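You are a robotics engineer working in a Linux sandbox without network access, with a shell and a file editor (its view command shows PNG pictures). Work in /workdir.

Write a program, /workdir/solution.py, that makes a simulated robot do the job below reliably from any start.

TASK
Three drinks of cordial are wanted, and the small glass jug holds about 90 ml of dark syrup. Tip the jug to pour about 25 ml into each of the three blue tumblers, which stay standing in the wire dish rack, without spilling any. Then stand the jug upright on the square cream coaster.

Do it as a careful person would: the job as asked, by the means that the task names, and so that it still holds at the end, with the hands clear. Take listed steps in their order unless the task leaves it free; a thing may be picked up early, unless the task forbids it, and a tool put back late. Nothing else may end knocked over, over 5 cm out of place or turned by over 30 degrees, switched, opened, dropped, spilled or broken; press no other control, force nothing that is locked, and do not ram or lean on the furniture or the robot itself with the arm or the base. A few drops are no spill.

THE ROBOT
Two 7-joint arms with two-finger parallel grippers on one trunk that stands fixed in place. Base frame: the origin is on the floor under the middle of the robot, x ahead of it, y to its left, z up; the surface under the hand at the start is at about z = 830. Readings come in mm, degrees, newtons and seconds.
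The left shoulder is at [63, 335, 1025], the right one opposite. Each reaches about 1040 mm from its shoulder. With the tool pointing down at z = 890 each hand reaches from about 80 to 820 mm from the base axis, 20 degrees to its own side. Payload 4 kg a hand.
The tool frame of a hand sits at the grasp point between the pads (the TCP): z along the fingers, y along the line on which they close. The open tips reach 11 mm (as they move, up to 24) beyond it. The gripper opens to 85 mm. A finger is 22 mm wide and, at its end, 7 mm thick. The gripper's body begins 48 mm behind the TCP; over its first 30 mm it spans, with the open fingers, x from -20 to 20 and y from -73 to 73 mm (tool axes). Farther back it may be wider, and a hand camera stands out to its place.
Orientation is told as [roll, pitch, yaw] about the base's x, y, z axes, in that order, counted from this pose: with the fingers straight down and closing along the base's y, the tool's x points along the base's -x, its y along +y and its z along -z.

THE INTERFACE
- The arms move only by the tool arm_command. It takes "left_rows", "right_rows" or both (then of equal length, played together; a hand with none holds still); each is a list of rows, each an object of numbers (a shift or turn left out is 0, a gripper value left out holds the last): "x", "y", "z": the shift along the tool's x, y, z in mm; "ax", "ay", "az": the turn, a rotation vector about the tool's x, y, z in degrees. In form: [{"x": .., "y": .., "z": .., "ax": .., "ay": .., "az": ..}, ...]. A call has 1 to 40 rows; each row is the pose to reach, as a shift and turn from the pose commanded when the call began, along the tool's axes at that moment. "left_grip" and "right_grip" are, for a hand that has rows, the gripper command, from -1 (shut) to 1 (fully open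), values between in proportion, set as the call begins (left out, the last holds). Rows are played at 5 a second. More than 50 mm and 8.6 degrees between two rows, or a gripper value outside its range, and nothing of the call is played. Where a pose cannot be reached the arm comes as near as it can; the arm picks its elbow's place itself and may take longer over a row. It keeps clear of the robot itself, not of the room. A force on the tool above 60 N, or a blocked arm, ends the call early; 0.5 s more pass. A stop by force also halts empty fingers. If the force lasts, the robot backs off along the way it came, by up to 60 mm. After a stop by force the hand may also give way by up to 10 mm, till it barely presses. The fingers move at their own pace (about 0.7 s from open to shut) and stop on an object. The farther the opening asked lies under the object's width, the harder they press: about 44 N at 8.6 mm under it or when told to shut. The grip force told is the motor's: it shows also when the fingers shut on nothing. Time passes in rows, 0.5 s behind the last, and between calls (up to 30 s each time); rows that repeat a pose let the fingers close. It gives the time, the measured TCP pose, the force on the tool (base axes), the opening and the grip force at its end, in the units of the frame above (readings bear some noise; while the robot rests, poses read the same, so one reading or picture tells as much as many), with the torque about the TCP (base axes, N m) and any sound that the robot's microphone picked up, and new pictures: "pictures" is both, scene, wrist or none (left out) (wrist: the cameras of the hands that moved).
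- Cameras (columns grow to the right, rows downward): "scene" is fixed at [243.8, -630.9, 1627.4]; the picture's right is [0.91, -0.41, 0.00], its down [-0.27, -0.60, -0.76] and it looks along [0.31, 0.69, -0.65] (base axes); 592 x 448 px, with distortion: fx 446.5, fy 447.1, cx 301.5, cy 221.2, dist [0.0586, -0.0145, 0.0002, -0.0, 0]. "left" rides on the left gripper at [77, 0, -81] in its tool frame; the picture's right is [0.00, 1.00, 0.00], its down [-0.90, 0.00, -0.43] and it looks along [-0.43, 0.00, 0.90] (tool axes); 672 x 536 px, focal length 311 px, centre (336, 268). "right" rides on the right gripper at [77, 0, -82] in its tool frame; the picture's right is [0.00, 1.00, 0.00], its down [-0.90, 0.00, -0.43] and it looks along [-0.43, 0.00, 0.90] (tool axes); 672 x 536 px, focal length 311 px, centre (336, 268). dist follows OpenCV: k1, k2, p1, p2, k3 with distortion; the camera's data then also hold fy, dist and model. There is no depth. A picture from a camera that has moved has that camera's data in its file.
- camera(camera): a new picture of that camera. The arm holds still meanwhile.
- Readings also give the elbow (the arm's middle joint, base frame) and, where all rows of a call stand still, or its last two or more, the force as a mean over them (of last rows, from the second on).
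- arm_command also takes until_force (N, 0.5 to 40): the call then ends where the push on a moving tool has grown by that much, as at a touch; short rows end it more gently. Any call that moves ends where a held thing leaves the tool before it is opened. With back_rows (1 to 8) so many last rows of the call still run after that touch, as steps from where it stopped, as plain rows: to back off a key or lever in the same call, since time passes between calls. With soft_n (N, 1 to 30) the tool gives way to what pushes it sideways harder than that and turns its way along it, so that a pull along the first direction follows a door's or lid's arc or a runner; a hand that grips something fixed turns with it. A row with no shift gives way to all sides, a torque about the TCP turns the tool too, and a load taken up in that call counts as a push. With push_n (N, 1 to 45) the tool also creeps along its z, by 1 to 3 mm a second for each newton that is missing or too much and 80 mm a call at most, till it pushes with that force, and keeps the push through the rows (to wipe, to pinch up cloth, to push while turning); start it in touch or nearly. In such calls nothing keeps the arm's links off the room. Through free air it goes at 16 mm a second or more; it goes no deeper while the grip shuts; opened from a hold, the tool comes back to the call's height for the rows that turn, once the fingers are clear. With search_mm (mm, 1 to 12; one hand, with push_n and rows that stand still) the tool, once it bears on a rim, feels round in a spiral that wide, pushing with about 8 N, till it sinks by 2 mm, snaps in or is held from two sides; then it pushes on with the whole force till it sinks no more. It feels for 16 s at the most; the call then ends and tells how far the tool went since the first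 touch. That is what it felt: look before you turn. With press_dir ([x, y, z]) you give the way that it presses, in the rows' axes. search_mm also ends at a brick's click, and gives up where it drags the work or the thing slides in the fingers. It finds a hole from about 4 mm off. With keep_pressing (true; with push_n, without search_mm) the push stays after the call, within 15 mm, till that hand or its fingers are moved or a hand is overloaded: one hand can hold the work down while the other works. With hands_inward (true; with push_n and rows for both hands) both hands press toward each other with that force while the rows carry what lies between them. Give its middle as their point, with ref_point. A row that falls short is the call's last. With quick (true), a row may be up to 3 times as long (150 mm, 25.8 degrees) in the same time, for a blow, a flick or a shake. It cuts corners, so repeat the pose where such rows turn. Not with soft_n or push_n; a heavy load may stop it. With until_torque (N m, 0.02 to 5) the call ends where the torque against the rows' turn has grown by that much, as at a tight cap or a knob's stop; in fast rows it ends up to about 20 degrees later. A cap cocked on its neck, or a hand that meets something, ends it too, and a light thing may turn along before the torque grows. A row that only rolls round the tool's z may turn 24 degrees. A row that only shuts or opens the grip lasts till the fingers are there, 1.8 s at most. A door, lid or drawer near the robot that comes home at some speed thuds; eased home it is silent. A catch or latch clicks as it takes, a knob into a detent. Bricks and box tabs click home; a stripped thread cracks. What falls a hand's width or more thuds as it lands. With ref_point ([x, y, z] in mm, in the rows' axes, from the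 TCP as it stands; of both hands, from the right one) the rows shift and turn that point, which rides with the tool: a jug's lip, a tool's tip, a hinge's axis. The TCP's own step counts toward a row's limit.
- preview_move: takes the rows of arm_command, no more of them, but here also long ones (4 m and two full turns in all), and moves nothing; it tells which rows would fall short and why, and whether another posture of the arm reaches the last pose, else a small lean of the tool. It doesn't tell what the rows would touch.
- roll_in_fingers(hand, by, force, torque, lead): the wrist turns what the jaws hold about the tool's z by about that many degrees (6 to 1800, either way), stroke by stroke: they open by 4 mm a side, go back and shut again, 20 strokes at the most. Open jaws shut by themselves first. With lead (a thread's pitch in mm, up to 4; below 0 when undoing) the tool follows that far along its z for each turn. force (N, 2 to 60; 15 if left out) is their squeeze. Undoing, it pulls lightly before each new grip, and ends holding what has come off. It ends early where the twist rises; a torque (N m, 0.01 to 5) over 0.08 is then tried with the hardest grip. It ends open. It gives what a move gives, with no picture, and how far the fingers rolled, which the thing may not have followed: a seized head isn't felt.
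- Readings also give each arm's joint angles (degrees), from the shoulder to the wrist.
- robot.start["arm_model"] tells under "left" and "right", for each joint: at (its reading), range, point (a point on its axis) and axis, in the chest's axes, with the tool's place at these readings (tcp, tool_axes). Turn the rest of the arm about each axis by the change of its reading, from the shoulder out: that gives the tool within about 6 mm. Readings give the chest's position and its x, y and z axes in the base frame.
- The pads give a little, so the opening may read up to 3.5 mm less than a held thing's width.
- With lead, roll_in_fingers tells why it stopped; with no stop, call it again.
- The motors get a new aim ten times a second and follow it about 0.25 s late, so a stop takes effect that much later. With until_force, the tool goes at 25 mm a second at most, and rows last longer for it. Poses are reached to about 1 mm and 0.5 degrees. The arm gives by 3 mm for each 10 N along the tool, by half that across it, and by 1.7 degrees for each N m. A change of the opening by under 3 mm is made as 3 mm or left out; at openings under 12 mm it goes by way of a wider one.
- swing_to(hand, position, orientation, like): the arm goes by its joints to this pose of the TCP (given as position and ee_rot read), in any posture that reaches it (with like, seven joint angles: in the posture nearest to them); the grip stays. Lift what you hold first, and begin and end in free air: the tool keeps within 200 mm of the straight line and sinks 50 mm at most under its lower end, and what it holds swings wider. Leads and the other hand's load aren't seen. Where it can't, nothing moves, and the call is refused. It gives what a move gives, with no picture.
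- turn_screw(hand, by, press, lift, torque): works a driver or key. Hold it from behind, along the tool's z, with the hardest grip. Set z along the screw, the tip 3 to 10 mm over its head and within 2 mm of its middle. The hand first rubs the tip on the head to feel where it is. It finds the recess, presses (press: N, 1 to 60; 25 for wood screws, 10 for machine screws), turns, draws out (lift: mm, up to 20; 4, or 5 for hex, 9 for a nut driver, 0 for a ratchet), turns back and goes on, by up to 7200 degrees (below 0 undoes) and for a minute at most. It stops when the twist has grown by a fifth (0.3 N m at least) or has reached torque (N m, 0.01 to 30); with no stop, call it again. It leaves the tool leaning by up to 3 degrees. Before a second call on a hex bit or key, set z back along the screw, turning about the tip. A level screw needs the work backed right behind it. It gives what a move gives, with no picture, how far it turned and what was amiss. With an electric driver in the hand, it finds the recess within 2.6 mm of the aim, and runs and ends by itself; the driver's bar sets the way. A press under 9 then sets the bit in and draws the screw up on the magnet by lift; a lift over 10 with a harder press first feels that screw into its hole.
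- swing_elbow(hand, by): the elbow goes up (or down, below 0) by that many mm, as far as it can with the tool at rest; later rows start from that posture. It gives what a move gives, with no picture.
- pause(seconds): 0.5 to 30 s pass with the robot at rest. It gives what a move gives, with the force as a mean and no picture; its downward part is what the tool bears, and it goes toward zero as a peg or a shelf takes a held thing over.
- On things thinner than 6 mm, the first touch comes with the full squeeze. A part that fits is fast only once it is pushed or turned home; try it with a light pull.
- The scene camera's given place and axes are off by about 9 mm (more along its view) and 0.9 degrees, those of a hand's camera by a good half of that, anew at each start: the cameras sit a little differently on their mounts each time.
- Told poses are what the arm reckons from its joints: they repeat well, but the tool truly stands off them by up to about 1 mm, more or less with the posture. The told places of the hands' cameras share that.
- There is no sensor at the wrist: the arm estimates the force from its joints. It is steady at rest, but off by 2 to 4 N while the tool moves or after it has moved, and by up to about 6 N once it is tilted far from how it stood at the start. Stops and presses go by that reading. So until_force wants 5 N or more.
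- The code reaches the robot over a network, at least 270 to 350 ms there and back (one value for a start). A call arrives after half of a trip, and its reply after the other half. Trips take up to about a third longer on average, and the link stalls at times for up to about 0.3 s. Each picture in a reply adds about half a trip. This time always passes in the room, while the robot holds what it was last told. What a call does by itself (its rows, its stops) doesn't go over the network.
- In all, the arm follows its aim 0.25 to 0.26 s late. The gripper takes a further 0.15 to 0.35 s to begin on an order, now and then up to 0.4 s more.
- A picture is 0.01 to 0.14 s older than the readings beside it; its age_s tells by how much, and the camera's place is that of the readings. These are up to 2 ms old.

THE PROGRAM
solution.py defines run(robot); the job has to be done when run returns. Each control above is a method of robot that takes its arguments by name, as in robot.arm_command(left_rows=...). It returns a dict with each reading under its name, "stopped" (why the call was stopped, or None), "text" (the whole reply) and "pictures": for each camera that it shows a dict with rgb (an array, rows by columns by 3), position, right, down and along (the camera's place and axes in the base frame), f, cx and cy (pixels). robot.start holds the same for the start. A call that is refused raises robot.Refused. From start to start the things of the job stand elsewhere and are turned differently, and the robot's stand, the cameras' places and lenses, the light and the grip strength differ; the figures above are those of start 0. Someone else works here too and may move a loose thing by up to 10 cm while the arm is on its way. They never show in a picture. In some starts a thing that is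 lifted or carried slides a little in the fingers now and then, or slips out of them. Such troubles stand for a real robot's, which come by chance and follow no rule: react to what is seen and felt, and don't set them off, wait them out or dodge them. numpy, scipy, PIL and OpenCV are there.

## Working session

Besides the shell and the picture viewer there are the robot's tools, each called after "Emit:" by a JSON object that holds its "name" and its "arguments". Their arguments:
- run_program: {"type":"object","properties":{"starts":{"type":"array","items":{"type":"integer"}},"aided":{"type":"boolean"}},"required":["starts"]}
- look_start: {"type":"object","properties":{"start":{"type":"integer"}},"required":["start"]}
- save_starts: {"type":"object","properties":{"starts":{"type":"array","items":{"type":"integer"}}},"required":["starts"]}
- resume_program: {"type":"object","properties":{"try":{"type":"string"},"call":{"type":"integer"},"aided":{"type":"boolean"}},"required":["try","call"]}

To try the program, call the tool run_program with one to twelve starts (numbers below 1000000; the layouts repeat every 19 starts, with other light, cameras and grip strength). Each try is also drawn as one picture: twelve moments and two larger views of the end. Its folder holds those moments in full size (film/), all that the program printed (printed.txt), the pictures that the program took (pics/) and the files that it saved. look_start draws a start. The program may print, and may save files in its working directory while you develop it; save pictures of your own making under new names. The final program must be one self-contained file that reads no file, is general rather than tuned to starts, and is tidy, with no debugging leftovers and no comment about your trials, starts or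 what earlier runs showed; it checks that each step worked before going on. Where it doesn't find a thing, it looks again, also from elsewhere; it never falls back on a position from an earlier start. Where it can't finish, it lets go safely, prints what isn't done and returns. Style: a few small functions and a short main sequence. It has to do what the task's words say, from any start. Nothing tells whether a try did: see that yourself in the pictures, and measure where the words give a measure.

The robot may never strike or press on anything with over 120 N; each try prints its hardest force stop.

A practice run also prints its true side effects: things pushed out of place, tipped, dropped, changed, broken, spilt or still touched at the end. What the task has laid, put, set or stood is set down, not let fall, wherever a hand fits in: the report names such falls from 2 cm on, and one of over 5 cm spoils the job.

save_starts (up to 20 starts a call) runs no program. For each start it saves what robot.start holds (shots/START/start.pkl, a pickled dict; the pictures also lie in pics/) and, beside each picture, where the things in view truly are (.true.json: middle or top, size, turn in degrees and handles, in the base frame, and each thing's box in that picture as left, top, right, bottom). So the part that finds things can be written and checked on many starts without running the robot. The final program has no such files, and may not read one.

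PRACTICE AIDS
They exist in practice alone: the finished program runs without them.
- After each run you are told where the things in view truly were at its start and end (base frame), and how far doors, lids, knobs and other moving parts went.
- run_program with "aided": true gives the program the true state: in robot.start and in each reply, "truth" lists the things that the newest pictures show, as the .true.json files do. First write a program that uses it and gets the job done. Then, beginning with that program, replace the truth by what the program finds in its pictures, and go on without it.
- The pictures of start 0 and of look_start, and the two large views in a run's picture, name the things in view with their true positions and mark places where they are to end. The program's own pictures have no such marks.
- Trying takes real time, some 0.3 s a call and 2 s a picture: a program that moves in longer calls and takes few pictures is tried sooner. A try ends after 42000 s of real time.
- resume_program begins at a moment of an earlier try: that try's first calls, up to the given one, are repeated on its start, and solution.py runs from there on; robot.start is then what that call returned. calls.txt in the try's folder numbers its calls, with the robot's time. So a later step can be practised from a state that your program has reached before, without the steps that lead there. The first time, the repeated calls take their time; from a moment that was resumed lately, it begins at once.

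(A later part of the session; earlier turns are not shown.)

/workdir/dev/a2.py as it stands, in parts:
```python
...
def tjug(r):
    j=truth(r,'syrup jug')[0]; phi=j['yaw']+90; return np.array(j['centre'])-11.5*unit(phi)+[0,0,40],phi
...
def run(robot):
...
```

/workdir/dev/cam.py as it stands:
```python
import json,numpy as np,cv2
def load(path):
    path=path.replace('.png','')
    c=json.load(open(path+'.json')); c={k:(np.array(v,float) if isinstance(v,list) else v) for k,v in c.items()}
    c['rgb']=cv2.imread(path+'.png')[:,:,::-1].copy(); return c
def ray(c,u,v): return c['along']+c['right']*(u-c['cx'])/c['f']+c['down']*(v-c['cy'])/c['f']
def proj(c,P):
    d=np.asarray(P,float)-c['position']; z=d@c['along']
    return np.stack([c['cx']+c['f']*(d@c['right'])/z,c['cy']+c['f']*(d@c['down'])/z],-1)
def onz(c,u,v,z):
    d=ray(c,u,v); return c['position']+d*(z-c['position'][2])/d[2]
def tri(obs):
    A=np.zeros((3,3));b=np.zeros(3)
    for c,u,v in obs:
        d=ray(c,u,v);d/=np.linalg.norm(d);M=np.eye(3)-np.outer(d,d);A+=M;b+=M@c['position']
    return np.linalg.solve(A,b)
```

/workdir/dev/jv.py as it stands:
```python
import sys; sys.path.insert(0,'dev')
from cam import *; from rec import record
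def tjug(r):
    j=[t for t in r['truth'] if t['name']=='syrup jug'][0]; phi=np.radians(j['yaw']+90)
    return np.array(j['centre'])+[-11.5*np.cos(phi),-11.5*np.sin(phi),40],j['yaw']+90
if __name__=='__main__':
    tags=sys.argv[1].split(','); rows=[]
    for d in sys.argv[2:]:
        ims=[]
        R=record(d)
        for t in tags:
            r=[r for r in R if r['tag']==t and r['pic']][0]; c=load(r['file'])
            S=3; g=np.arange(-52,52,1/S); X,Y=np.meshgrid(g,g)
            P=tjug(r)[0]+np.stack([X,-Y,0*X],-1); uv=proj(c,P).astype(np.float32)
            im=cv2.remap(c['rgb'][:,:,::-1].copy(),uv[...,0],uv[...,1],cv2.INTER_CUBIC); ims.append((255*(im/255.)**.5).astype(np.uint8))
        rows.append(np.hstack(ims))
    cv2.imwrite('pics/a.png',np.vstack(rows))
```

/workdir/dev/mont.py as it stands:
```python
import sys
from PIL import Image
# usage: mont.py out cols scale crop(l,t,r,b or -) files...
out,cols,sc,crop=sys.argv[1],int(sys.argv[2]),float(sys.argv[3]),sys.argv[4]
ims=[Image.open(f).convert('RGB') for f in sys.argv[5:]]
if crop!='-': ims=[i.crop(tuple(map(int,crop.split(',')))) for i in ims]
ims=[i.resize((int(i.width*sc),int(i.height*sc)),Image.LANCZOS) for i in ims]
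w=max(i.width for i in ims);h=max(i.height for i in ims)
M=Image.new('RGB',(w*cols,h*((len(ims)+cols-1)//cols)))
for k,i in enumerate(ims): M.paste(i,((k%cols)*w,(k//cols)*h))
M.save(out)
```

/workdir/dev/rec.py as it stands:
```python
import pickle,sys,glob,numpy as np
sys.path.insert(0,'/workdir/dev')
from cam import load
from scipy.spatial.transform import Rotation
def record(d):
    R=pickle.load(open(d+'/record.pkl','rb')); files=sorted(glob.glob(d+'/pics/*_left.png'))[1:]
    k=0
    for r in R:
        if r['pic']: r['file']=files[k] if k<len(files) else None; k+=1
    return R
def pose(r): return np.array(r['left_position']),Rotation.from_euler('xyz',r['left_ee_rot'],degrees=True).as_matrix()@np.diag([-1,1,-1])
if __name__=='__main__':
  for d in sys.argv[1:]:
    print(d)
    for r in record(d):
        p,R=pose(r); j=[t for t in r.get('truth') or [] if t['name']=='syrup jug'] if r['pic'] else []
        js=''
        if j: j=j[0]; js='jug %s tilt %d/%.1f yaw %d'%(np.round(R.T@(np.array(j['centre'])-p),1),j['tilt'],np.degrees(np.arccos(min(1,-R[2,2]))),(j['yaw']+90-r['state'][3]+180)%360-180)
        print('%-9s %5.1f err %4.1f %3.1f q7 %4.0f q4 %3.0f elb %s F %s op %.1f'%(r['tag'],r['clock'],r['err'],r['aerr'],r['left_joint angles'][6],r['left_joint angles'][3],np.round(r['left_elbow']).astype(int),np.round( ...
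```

View /workdir/pics/m.png

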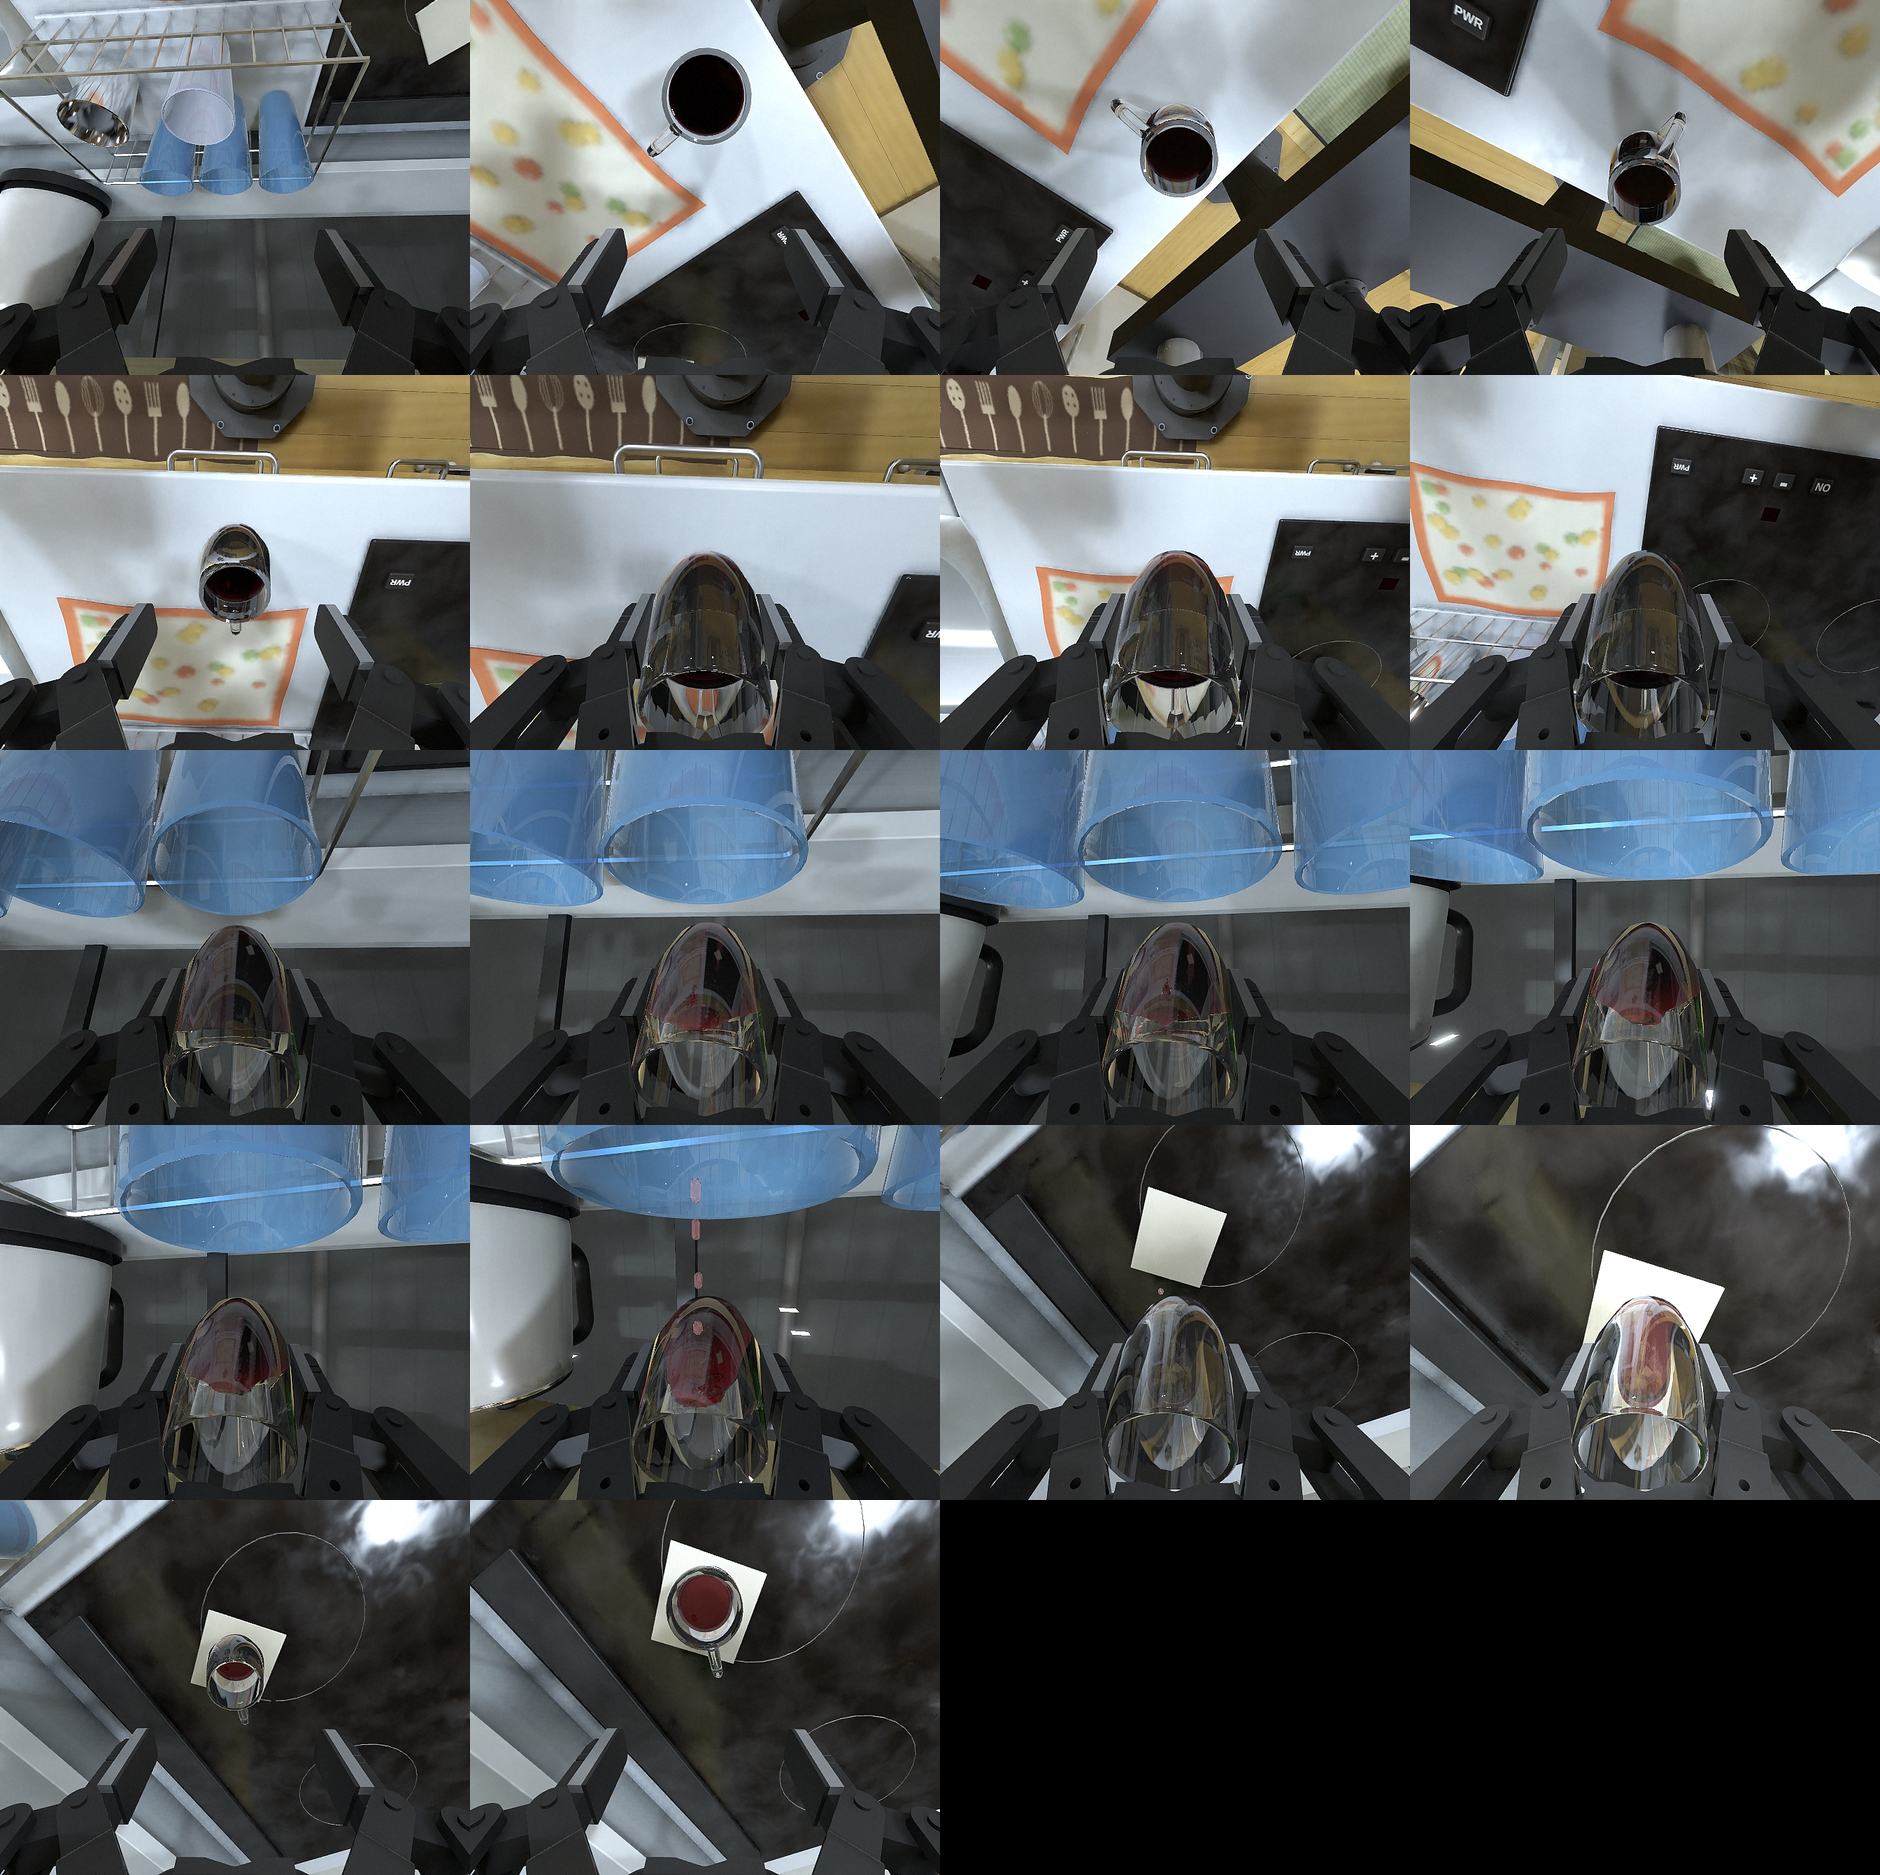

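```bash
cd /workdir; python - <<'E'
import sys; sys.path.insert(0,'dev')
from rec import record
import subprocess
fs=[]
for t in ('pour1','pour2','coaster'):
    for d in ['017_start0','017_start6','017_start2','017_start3','017_start15','016_start5','016_start14']:
        fs.append([r for r in record('runs/'+d) if r['tag']==t and r['pic']][0]['file'])
subprocess.run(['python','dev/mont.py','pics/m.png','7','1.0','210,40,470,400']+fs)
E
cat runs/017_start6/printed.txt | tail; ls runs/017_start6
```

```text
calls.txt
film
film.png
pics
printed.txt
record.pkl
solution.py
```

View /workdir/pics/m.png

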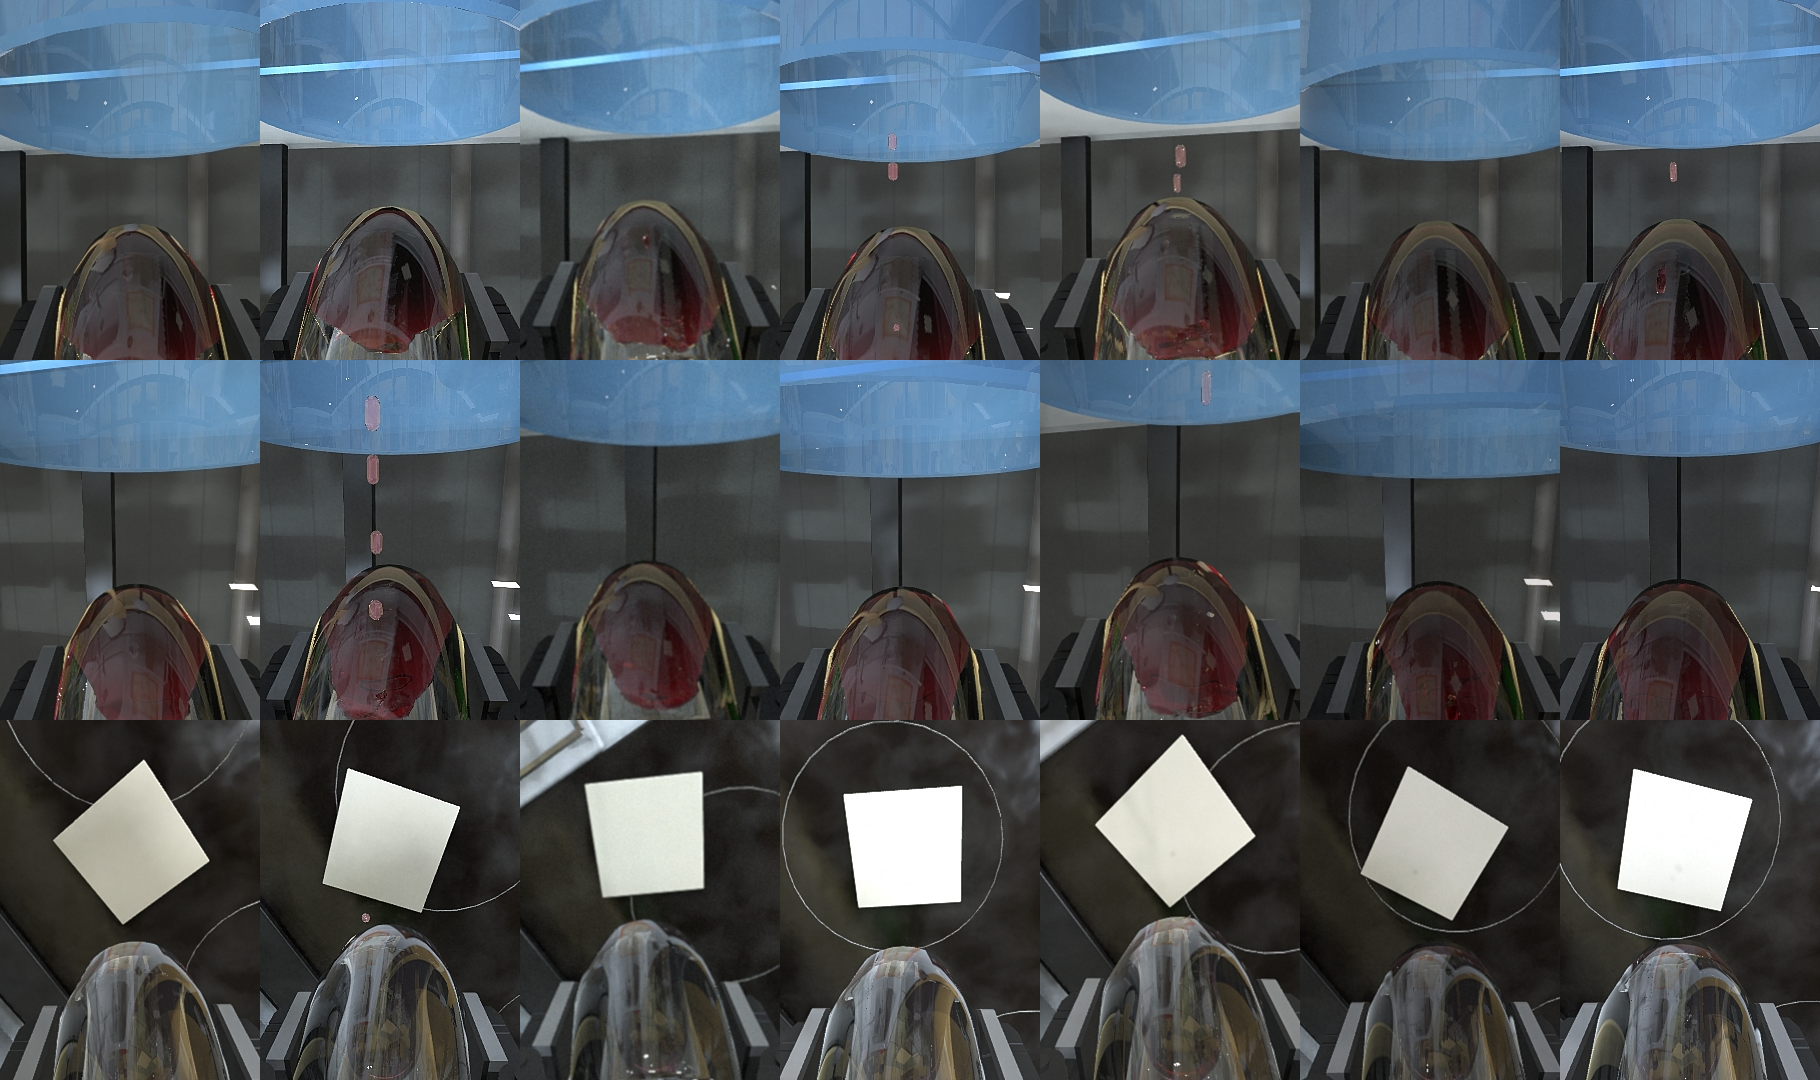

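```bash
cd /workdir; python dev/jv.py orbit0,orbit1,orbit2,hover,rise,check runs/017_start0 runs/017_start6 runs/017_start2 runs/017_start3 runs/017_start15 runs/016_start14
```

```text
(no output)
```

View /workdir/pics/a.png

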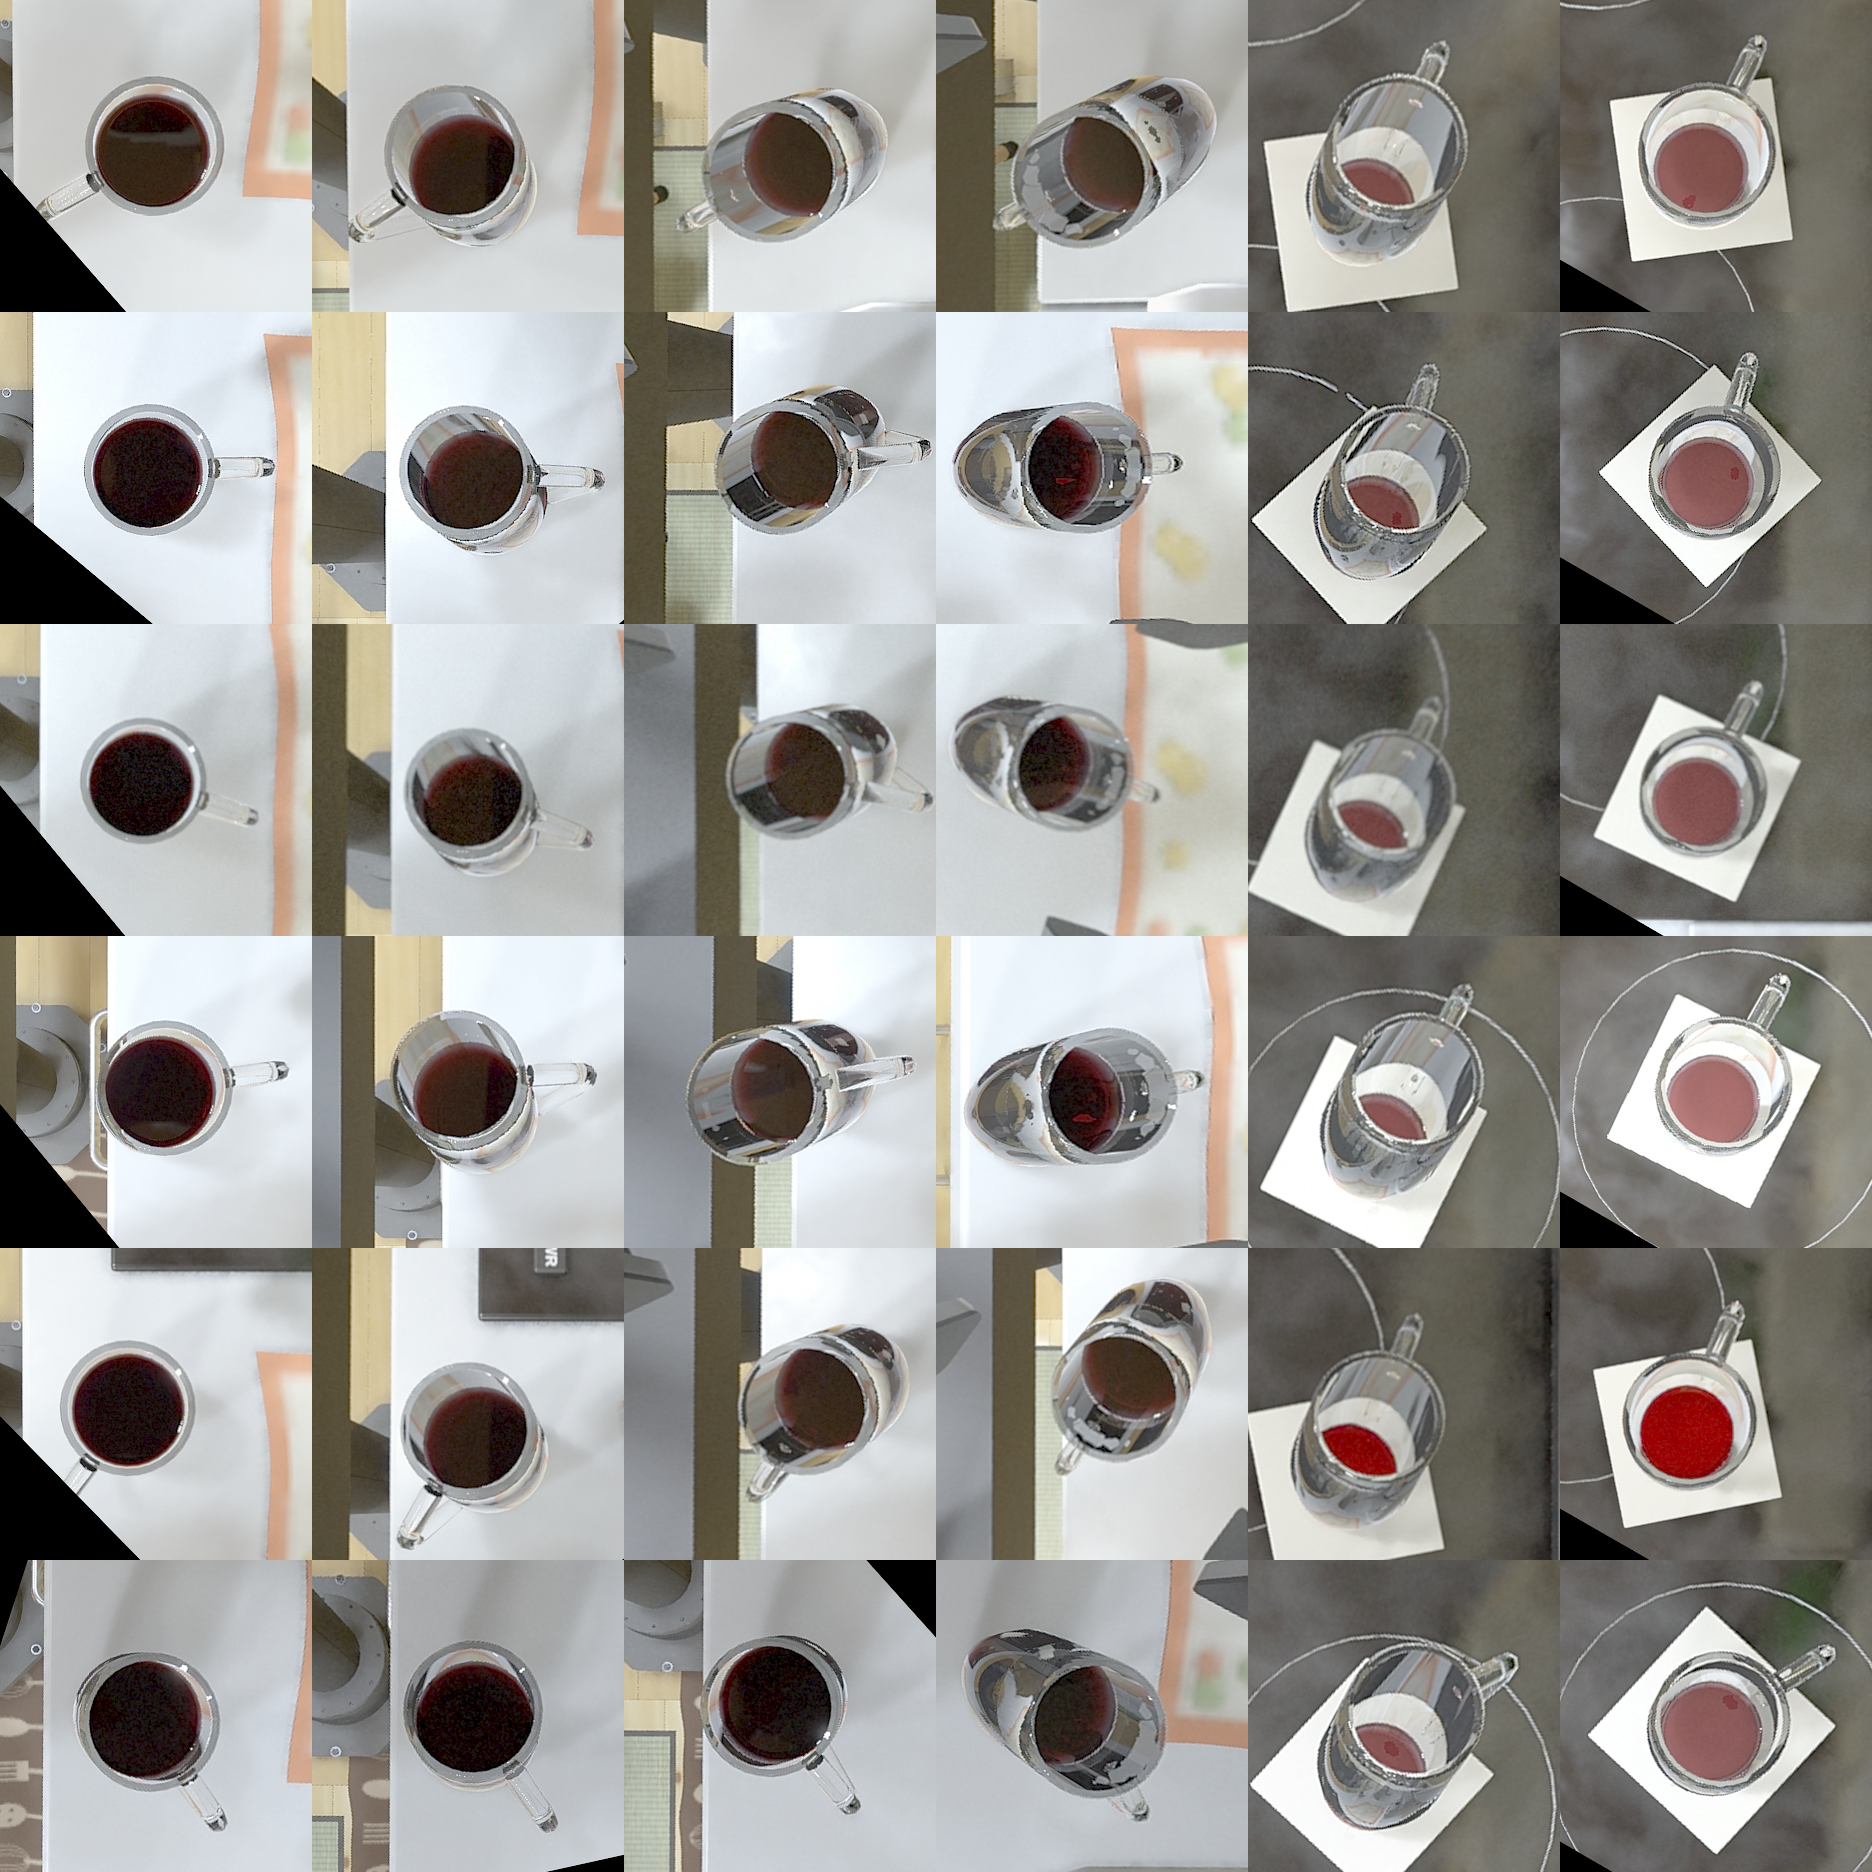

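```bash
cd /workdir; cat > dev/see.py <<'E'
import cv2
import numpy as np
from scipy.ndimage import map_coordinates
COUNTER = 830.0
SHOULDER = np.array([63.0, 335.0, 1025.0])
JUG_HEIGHT = 80.0
JUG_RIM = COUNTER + JUG_HEIGHT
TUMBLER_RIM = COUNTER + 158.0
COASTER_TOP = COUNTER + 8.0
UP = np.array([0.0, 0.0, 1.0])

def unit(angle):
    angle = np.radians(angle)
    return np.stack([np.cos(angle), np.sin(angle), 0 * angle], -1)

def bearing(vector):
    return np.degrees(np.arctan2(vector[..., 1], vector[..., 0]))
#--
class View:
    """A picture that is read at points of the base frame."""

    def __init__(self, picture, shift=0.0):
        self.picture, self.eye = picture, np.array(picture["position"]) + shift
        logs = np.log(cv2.GaussianBlur(picture["rgb"].astype(np.float32), (0, 0), 0.7) + 8)
        tint = logs[..., 2] - logs[..., 0]
        self.layers = {"light": logs[..., 1], "red": logs[..., 0] - logs[..., 1],
                       "blue": np.clip((tint - np.median(tint) - 0.15) / 0.2, 0, 1)}

    def read(self, layer, centres, pattern):
        """The layer's values at a pattern of points about each centre; NaN outside the picture."""
        camera = self.picture
        right, down, along = np.moveaxis((centres[:, None] + pattern - self.eye) @ np.array(
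            [camera["right"], camera["down"], camera["along"]]).T, -1, 0)
        scale = camera["f"] / np.maximum(along, 1e-3)
        pixels = [camera["cy"] + scale * down, camera["cx"] + scale * right]
        return map_coordinates(self.layers[layer], pixels, order=1, cval=np.nan)


def grid(centre, half, step):
    ticks = np.arange(-half, half + step / 2, step)
    return centre + np.stack(np.meshgrid(ticks, ticks, [0.0]), -1).reshape(-1, 3)


def worktop(height):
    points = grid(np.array([550.0, 0.0, height]), 520, 5)
    return points[abs(points[:, 0] - 550) < 310]


def circle(radius, count=24):
    return radius * unit(np.arange(count) * 360 / count)


def peak(points, scores):
    scores = np.nan_to_num(scores, nan=-9)
    return points[scores.argmax()], scores.max()


def spot(view, points, sign, core, surround):
    """Where a patch is lighter (sign 1) or darker (-1) than its surround on nearly all sides."""
    inside = np.sort(sign * view.read("light", points, circle(core, 8)), 1)[:, 1]
    outside = np.min([sign * view.read("light", points, circle(r, 16)) for r in surround], 0)
    return peak(points, inside - np.sort(outside, 1)[:, -2] + 0 * outside.sum(1))


def spot_jug(view):
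    points = worktop(JUG_RIM - 20)
    return spot(view, points[np.hypot(*(points - SHOULDER).T[:2]) < 700], -1, 8, (22, 32, 44))


def spot_coaster(view):
    return spot(view, worktop(COASTER_TOP), 1, 34, (66,))


def fit_rim(view, guess, half=26):
    for reach, step in ((half, 1.0), (1.5, 0.25)):
        points = grid(guess, reach, step)
        inner, ring, outer = (view.read("light", points, circle(r, 48)) for r in (17.9, 20.8, 23.7))
        edges = np.clip(ring - inner, 0, 0.8) + np.minimum(abs(ring - outer), 0.3)
        guess, score = peak(points, (edges - 2 * abs(ring - np.median(ring, 1, keepdims=True))).mean(1))
    return guess, score


def tumbler_scores(view, points):
    far = unit(bearing(points - view.eye)[:, None] + np.linspace(-75, 75, 15))
    edge = view.read("blue", points, 31 * far) - view.read("blue", points, 37 * far)
    return edge.mean(1) * view.read("blue", points, circle(20, 12)).mean(1)


def spot_tumblers(view, points):
    scores, found = tumbler_scores(view, points), []
    for _ in range(4):
        found.append(peak(points, scores))
        scores[np.linalg.norm(points - found[-1][0], axis=1) < 60] = 0
    return found
E
cat > dev/t1.py <<'E'
import sys,json,time; sys.path.insert(0,'dev')
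from cam import load; from see import *; from rec import record; from jv import tjug
def things(n,cam='right'): return json.load(open(f'shots/{n}/pics/000_{cam}.true.json'))['things']
for n in range(19):
    T=things(n)+things(n,'left'); j,phi=tjug({'truth':T}); s=''
    co=np.array([t for t in T if t['name']=='pulp coaster'][0]['centre'])
    tum=np.array([t['centre'] for t in things(n) if t['name']=='plastic tumbler'])
    t0=time.time()
    for cam in ('right','left'):
        v=View(load(f'shots/{n}/pics/000_{cam}')); p,sc=spot_jug(v); q,sq=spot_coaster(v)
        s+=' | jug %-14s %.2f co %-14s %.2f'%(np.round(p-j)[:2].astype(int),sc,np.round(q-co)[:2].astype(int),sq)
        if cam=='right':
            f=spot_tumblers(v,worktop(TUMBLER_RIM)); ts=' '.join('%s %.2f'%(np.round((p-tum[np.linalg.norm(tum-p,axis=1).argmin()])[:2]).astype(int),sc) for p,sc in f)
    print(n,s,'|',ts,'%.1f'%(time.time()-t0))
E
python dev/t1.py
```

```text
0  | jug [  0 -11]      1.69 co [6 1]          1.50 | jug [ 5 24]        0.96 co [16  6]        1.37 | [ 12 -10] 0.97 [ 12 -10] 0.82 [12 -5] 0.80 [-63  -5] 0.22 0.4
1  | jug [ 9 -3]        2.34 co [-2 -1]        1.20 | jug [ 4 -8]        1.41 co [-7 -6]        1.21 | [2 0] 0.94 [2 0] 0.92 [2 0] 0.92 [-58 -15] 0.23 0.3
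2  | jug [-4  8]        2.85 co [ 133 -498]    0.07 | jug [-9 -2]        1.96 co [-12   2]      1.28 | [-13   0] 0.97 [-43   0] 0.57 [-63 -10] 0.57 [-73 -20] 0.20 0.3
3  | jug [  8 -10]      2.83 co [  0 -14]      1.41 | jug [ 3 -5]        1.97 co [10 -9]        1.36 | [-33  -5] 0.51 [-13 -10] 0.44 [-13 -15] 0.34 [-73 -20] 0.19 0.3
4  | jug [10  1]        2.76 co [15 -3]        1.34 | jug [ 70 671]      0.65 co [ 5 -3]        1.35 | [7 0] 0.92 [7 0] 0.85 [7 0] 0.79 [-53  -5] 0.22 0.3
5  | jug [4 5]          1.87 co [-7  2]        1.46 | jug [4 0]          2.83 co [13  2]        1.46 | [-3 10] 0.88 [-3 10] 0.87 [-3 10] 0.84 [-63 -10] 0.21 0.3
6  | jug [-1  2]        2.88 co [ 3 10]        1.22 | jug [-6 -8]        0.99 co [13 -5]        1.43 | [7 0] 0.88 [7 5] 0.74 [7 0] 0.72 [-53 -10] 0.23 0.3
7  | jug [1 6]          2.53 co [8 6]          1.36 | jug [1 1]          1.10 co [13 11]        1.36 | [-3  5] 0.83 [-3  5] 0.83 [-18   0] 0.47 [-63 -20] 0.23 0.3
8  | jug [6 2]          2.20 co [4 0]          1.53 | jug [ 1 -3]        1.89 co [-1  5]        1.51 | [17 -5] 0.95 [17 -5] 0.81 [17  0] 0.80 [-48 -20] 0.21 0.3
9  | jug [ 1 -5]        2.70 co [-5 -3]        1.40 | jug [ -9 -15]      1.42 co [-5 -8]        1.42 | [2 0] 0.90 [-3  0] 0.86 [2 0] 0.78 [-58 -10] 0.23 0.3
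10  | jug [ 9 -8]        2.93 co [  0 -16]      1.35 | jug [-1 -3]        1.76 co [  5 -11]      1.30 | [-13 -10] 0.95 [-13 -10] 0.94 [-13 -15] 0.88 [-73 -30] 0.19 0.3
11  | jug [4 7]          2.82 co [-12 -13]      1.45 | jug [-1  2]        2.39 co [ -7 -13]      1.44 | [-18  -5] 0.95 [-23   5] 0.76 [-43  -5] 0.50 [-83 -25] 0.18 0.3
12  | jug [-8 -2]        2.38 co [-3 -3]        1.34 | jug [  2 -12]      1.38 co [ 2 -3]        1.48 | [-8  5] 0.98 [-8  5] 0.92 [-8  5] 0.90 [-68  -5] 0.21 0.3
13  | jug [3 8]          2.32 co [-4  3]        1.30 | jug [-7 53]        0.97 co [-4  3]        1.36 | [ 7 -5] 0.94 [ 7 -5] 0.88 [ 7 -5] 0.88 [-53  -5] 0.22 0.3
14  | jug [-2 -4]        2.45 co [ 6 -3]        1.17 | jug [-112  671]    0.81 co [16 -3]        1.28 | [ 7 -5] 0.84 [ 2 -5] 0.77 [-23  -5] 0.46 [-68 -20] 0.23 0.3
15  | jug [5 8]          2.75 co [10  4]        0.61 | jug [-5  8]        2.40 co [-15  -1]      1.16 | [12  5] 0.81 [7 5] 0.80 [7 5] 0.80 [-58 -15] 0.23 0.3
16  | jug [ 4 -2]        2.84 co [12 -2]        1.40 | jug [ 4 -7]        1.67 co [7 3]          1.43 | [-3 -5] 0.85 [  2 -10] 0.82 [ -3 -10] 0.81 [-63  -5] 0.21 0.3
17  | jug [4 0]          2.70 co [-19   4]      0.12 | jug [-1 -5]        1.06 co [6 4]          1.30 | [-8  0] 0.90 [-8  0] 0.86 [-13   0] 0.45 [-78 -20] 0.22 0.3
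18  | jug [ 5 -8]        2.47 co [-15 -12]      1.57 | jug [ 5 -8]        1.03 co [-5 -2]        1.50 | [-8 -5] 0.98 [-8 -5] 0.92 [ -8 -10] 0.34 [-73 -15] 0.19 0.3
```

```bash
cd /workdir; cat >> dev/see.py <<'E'


def fit_tumbler(view, guess):
    for half, step in ((30, 2), (3, 0.5)):
        points = grid(guess, half, step)
        guess, score = peak(points, tumbler_scores(view, points))
    return guess, score


def fit_coaster(view, guess):
    """The coaster's middle, and the share of its outline that shows."""
    side = np.linspace(-36, 36, 10)[:, None]
    for half, step, band in ((40, 3, 4.0), (4, 1, 1.5)):
        points, scores = grid(guess, half, step), []
        for turn in np.arange(0, 90, 1.5 * step):
            normals = (turn + np.arange(4) * 90)[:, None, None] * np.ones((1, 1))
            inner, outer = (view.read("light", points, (r * unit(normals[..., 0]) + side * unit(normals[..., 0] + 90)).reshape(-1, 3))
                            for r in (42.5 - band, 42.5 + band))
            scores.append(np.nan_to_num(np.clip(inner - outer, 0, 1)).mean(1))
        guess, score = peak(points, np.max(scores, 0))
    return guess, score


def camera_error(sightings):
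    """The camera's offset in the tool frame that makes the sightings of the rim agree, the rim, and the misfit."""
    rows, values = [np.c_[0.1 * np.eye(3), np.zeros((3, 2))]], [np.zeros(3)]
    for view, frame, rim in sightings:
        ray = rim - view.eye
        rows.append(np.c_[(np.outer(ray / ray[2], UP) - np.eye(3))[:2] @ frame, np.eye(2)])
        values.append(rim[:2])
    rows, values = np.vstack(rows), np.concatenate(values)
    solution = np.linalg.lstsq(rows, values, rcond=None)[0]
    return solution[:3], np.array([*solution[3:], JUG_RIM]), abs(rows @ solution - values)[3:].max()


def handle_bearing(views, rim):
    angles, radii = np.arange(0, 360, 2.0), np.arange(27, 51, 1.0)[:, None, None]
    marks = []
    for view in views:
        spokes = rim - 9 * UP + radii * unit(angles)
        bar = view.read("light", spokes.reshape(-1, 3), np.linspace(-6, 6, 13)[:, None] * unit(np.tile(angles, len(radii)) + 90)[:, None])
        marks.append(np.minimum(abs(np.diff(bar, 2)).mean(1), 0.15).reshape(len(radii), -1).mean(0))
    return angles, np.array(marks)


def syrup_level(view, rim):
    levels = np.arange(35, 72, 0.2)
    far = unit(bearing(rim - view.eye) + np.linspace(-35, 35, 29))
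    radii = (22.6 - 0.13 * (levels - 55))[:, None, None]
    centres = rim + (levels - JUG_HEIGHT)[:, None] * UP
    step = np.median(view.read("red", centres, (radii - 1) * far) - view.read("red", centres, (radii + 1) * far), 1)
    return levels[step.argmax()], step.max()
E
cat > dev/t2.py <<'E'
import sys,json,time; sys.path.insert(0,'dev')
from cam import load; from see import *; from rec import record,pose; from jv import tjug
np.set_printoptions(precision=1,suppress=True)
import matplotlib; matplotlib.use('Agg'); import matplotlib.pyplot as plt
ds=['017_start0','017_start6','017_start2','017_start3','017_start15','016_start5','016_start14']
fig,ax=plt.subplots(len(ds),1,figsize=(12,12))
for k,d in enumerate(ds):
    R={r['tag']:r for r in record('runs/'+d) if r['pic']}
    S=[];s=''
    for t in ('orbit0','orbit1','orbit2','hover'):
        v=View(load(R[t]['file'])); j,phi=tjug(R[t]); g,sg=spot_jug(v); p,sc=fit_rim(v,g+20*UP); S.append((v,pose(R[t])[1],p)); s+=' %s %.1f %.2f'%((g-j)[:2],sg,sc)
    e,c,m=camera_error(S[:3]); e4,c4,m4=camera_error(S)
    print(d,s); print('   e',e,'c',(c-j)[:2],'%.2f'%m,'| e4',e4,(c4-j)[:2],'%.2f'%m4)
    V=[View(v.picture,F@e4) for v,F,_ in S]
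    rims=[fit_rim(v,c4,4) for v in V]
    print('   level',' '.join('%.1f/%.2f'%syrup_level(v,r[0]) for v,r in zip(V,rims)),'rimscores',' '.join('%.2f'%r[1] for r in rims))
    a,M=handle_bearing(V[:3],c4); ax[k].plot(a,M.T); ax[k].axvline(phi%360,c='k'); print('   handle',(a[np.nanmin(M,0).argmax()]-phi+180)%360-180)
    def view(t): return View(load(R[t]['file']),pose(R[t])[1]@e4)
    tum=np.array(sorted([t['centre'] for t in R['tumblers']['truth'] if t['name']=='plastic tumbler'],key=lambda p:-p[1]))+75*UP
    v=view('tumblers'); f=spot_tumblers(v,worktop(TUMBLER_RIM)); f=[fit_tumbler(v,p) for p,_ in f]
    print('   tumblers',' '.join('%s %.2f'%((p-tum[np.linalg.norm(tum-p,axis=1).argmin()])[:2],sc) for p,sc in f))
    print('   over',' '.join('%s %.2f'%((p-tum[n])[:2],sc) for n in range(3) for p,sc in [fit_tumbler(view('over%d'%n),tum[n]+[7,-6,0])]))
    co=np.array([t for t in R['coaster']['truth'] if t['name']=='pulp coaster'][0]['centre'])+UP; s=''
    for t in ('coaster','low','rise','check'):
        t0=time.time(); v=view(t); p,sc=fit_coaster(v,co+[12,-9,0]); s+=' %s %s %.2f'%(t,(p-co)[:2],sc)
    print('  ',s,'spot %.2f'%spot_coaster(view('coaster'))[1],'%.1fs'%(time.time()-t0))
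    print('   placed',' '.join('%s %.2f'%((p-tjug(R[t])[0])[:2],sc) for t in ('rise','check') for p,sc in [fit_rim(view(t),co+80*UP)]))
plt.savefig('pics/a.png')
E
python dev/t2.py
```

```text
Traceback (most recent call last):
  File "/workdir/dev/t2.py", line 4, in <module>
    import matplotlib; matplotlib.use('Agg'); import matplotlib.pyplot as plt
    ^^^^^^^^^^^^^^^^^
ModuleNotFoundError: No module named 'matplotlib'
```

```bash
cd /workdir; sed -i '/matplotlib/d; /plt\./d' dev/t2.py; python - <<'E'
import re
s=open('/workdir/dev/t2.py').read()
s=s.replace("ax[k].plot(a,M.T); ax[k].axvline(phi%360,c='k'); print('   handle',(a[np.nanmin(M,0).argmax()]-phi+180)%360-180)","m=np.nanmin(M,0); b=a[m.argmax()]; print('   handle %.0f peak %.3f second %.3f'%((b-phi+180)%360-180,m.max(),m[abs((a-b+180)%360-180)>25].max()),np.isnan(M).sum(1))")
open('/workdir/dev/t2.py','w').write(s)
E
python dev/t2.py
```

```text
017_start0  [4.9 4.4] 2.5 0.75 [-5.1 -0.6] 2.6 0.44 [ -0.1 -10.6] 2.1 0.45 [ -0.1 -15.6] 1.7 0.40
   e [ 1.2 -2.3  4. ] c [-0.5 -1.4] 0.13 | e4 [ 0.7 -2.9  5.8] [ 0.2 -1.4] 0.74
   level 47.8/0.65 52.0/0.55 51.6/0.28 53.0/0.28 rimscores 0.54 0.55 0.53 0.54
   handle -3 peak 0.112 second 0.019 [40  0  0]
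   tumblers [12. -5.] 0.98 [8.5 0.5] 0.99 [10.5 -1.5] 1.00 [-30.   -7.5] 0.23
   over [ 4.  -1.5] 1.00 [ 6.5 -3. ] 1.00 [11.  -3.5] 0.99
    coaster [1. 1.] 1.00 low [-1.  0.] 0.70 rise [0. 1.] 0.80 check [1. 0.] 0.92 spot 1.27 0.2s
   placed [ -8.9 -15.3] 0.18 [ -6.6 -10.6] 0.25
017_start6  [ 4.5 -2.6] 3.1 0.78 [-0.5  2.4] 2.6 0.73 [-0.5 -7.6] 2.2 0.55 [-0.5 -2.6] 2.9 0.68
   e [-1.4 -0.3  1.5] c [-1.9 -0.3] 0.08 | e4 [-1.8 -0.4  3.3] [-1.5 -0.2] 0.12
   level 38.6/0.72 50.2/0.57 54.6/0.23 50.4/0.45 rimscores 0.53 0.56 0.47 0.62
   handle 0 peak 0.113 second 0.095 [46  0  0]
   tumblers [6.5 1.5] 1.00 [5.5 0.5] 0.99 [7.5 1.5] 1.00 [-22.   10.5] 0.23
   over [ 1.5 -1.5] 1.00 [ 2.5 -1.5] 1.00 [ 7. -2.] 1.00
    coaster [1. 3.] 1.00 low [-1.  0.] 0.68 rise [0. 1.] 0.81 check [1. 2.] 0.98 spot 1.19 0.2s
   placed [-0.2 -1.1] 0.33 [ 0.8 -0.1] 0.38
017_start2  [-4.   2.6] 2.9 0.45 [-9.  -2.4] 2.6 0.46 [1.  7.6] 1.7 0.39 [-4.   2.6] 2.7 0.46
   e [-1.1 -0.2 -7.6] c [-1.4 -0.5] 0.36 | e4 [-1.7 -0.8 -6.5] [-1.2  0.2] 1.05
   level 54.2/0.78 48.6/0.58 50.6/0.27 49.8/0.33 rimscores 0.77 0.66 0.44 0.64
   handle 1 peak 0.071 second 0.054 [39  0  0]
   tumblers [-3.   0.5] 0.99 [-3.5  0.5] 0.99 [-2.   0.5] 0.99 [-35.  15.] 0.22
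   over [ 1.  -0.5] 1.00 [-1.  0.] 1.00 [-0.5 -0.5] 1.00
    coaster [-2. -2.] 0.95 low [-2. -2.] 0.64 rise [-2. -1.] 0.77 check [-2. -1.] 0.86 spot 1.48 0.2s
   placed [-10.2 -14.9] 0.20 [-1.  -1.7] 0.28
017_start3  [ 8.3 10. ] 2.8 0.67 [ 3.3 10. ] 2.3 0.32 [-11.7   5. ] 1.5 0.16 [ 8.3 -5. ] 3.0 0.50
   e [ 0.8  0.4 10.4] c [-0.8 -0.8] 0.54 | e4 [2. 1. 7.] [-1.5 -1.4] 0.72
   level 51.0/0.74 50.4/0.55 54.8/0.30 50.4/0.46 rimscores 0.36 0.28 0.32 0.52
   handle -114 peak 0.141 second 0.090 [38  0  0]
   tumblers [8.5 0. ] 0.99 [ 8.5 -1. ] 1.00 [ 8.  -1.5] 0.99 [-24.5  12. ] 0.24
   over [ 7.  -3.5] 1.00 [10. -4.] 1.00 [19.  -7.5] 0.89
    coaster [1. 2.] 1.00 low [1. 1.] 0.62 rise [1. 1.] 0.83 check [1. 2.] 0.91 spot 1.43 0.2s
   placed [-0.2 -0.9] 0.19 [-8.7 -6.7] 0.24
017_start15  [-4.8  7.7] 3.0 0.87 [-4.8 -7.3] 2.6 0.53 [ 5.2 -2.3] 2.1 0.41 [15.2 -2.3] 2.3 0.75
   e [-8.4 -4.7  4.4] c [-0.3  0.7] 0.32 | e4 [-8.6 -5.1  4.9] [0.1 0.9] 0.60
   level 43.4/0.86 48.6/0.63 47.8/0.28 53.6/0.28 rimscores 0.55 0.47 0.48 0.46
   handle 4 peak 0.144 second 0.076 [56  0  0]
   tumblers [0.5 2. ] 1.00 [-1.   3.5] 1.00 [0.  1.5] 1.00 [-32.5  -5.5] 0.22
   over [ 1.5 -2. ] 1.00 [ 2.5 -2. ] 1.00 [ 5.  -2.5] 1.00
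    coaster [-2.  0.] 1.00 low [-1.  0.] 0.66 rise [-3. -1.] 0.77 check [-2.  1.] 0.95 spot 1.50 0.2s
   placed [ -6.9 -12.8] 0.12 [ 2.6 -3.1] 0.32
016_start5  [ 8.5 10. ] 2.7 0.86 [-6.5 10. ] 2.7 0.75 [  8.5 -10. ] 2.6 0.70 [-6.5 -5. ] 2.0 0.40
   e [ 4.7 -4.2  1.2] c [1.6 0. ] 0.13 | e4 [ 5.3 -4.6 -2.4] [ 1.7 -0.2] 0.75
   level 52.2/0.12 49.8/0.22 50.8/0.31 53.2/0.14 rimscores 0.84 0.74 0.77 0.59
   handle -2 peak 0.111 second 0.046 [0 0 0]
   tumblers [ 1.5 -1. ] 1.00 [ 0.5 -0.5] 1.00 [0.5 0. ] 1.00 [-33.5  -8.5] 0.24
   over [4.5 0. ] 1.00 [4.5 0.5] 1.00 [8.5 0.5] 0.96
    coaster [ 0. -1.] 1.00 low [-1.  0.] 0.68 rise [0. 0.] 0.83 check [0. 0.] 0.95 spot 1.60 0.2s
   placed [0.2 0.2] 0.28 [-0.5 -0.3] 0.34
016_start14  [-2.2  5.7] 2.6 0.58 [-7.2  5.7] 2.6 0.55 [-7.2 10.7] 2.6 0.59 [ 2.8 -4.3] 2.0 0.20
   e [-1.   3.3  0.2] c [-1.2  0.3] 0.56 | e4 [-2.   3.   7.6] [-1.   0.4] 0.76
   level 47.6/0.30 44.6/0.76 57.8/0.36 50.4/0.26 rimscores 0.64 0.61 0.59 0.49
   handle -104 peak 0.094 second 0.089 [0 0 0]
   tumblers [ 6.  -0.5] 1.00 [ 6. -2.] 1.00 [ 5.  -3.5] 1.00 [-27.5  13. ] 0.23
   over [ 6.  -1.5] 1.00 [ 8.  -1.5] 1.00 [11.5 -2. ] 0.98
    coaster [1. 2.] 1.00 low [0. 1.] 0.67 rise [2. 2.] 0.83 check [2. 2.] 0.98 spot 1.49 0.2s
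   placed [0.  2.9] 0.31 [0.8 1.4] 0.14
```

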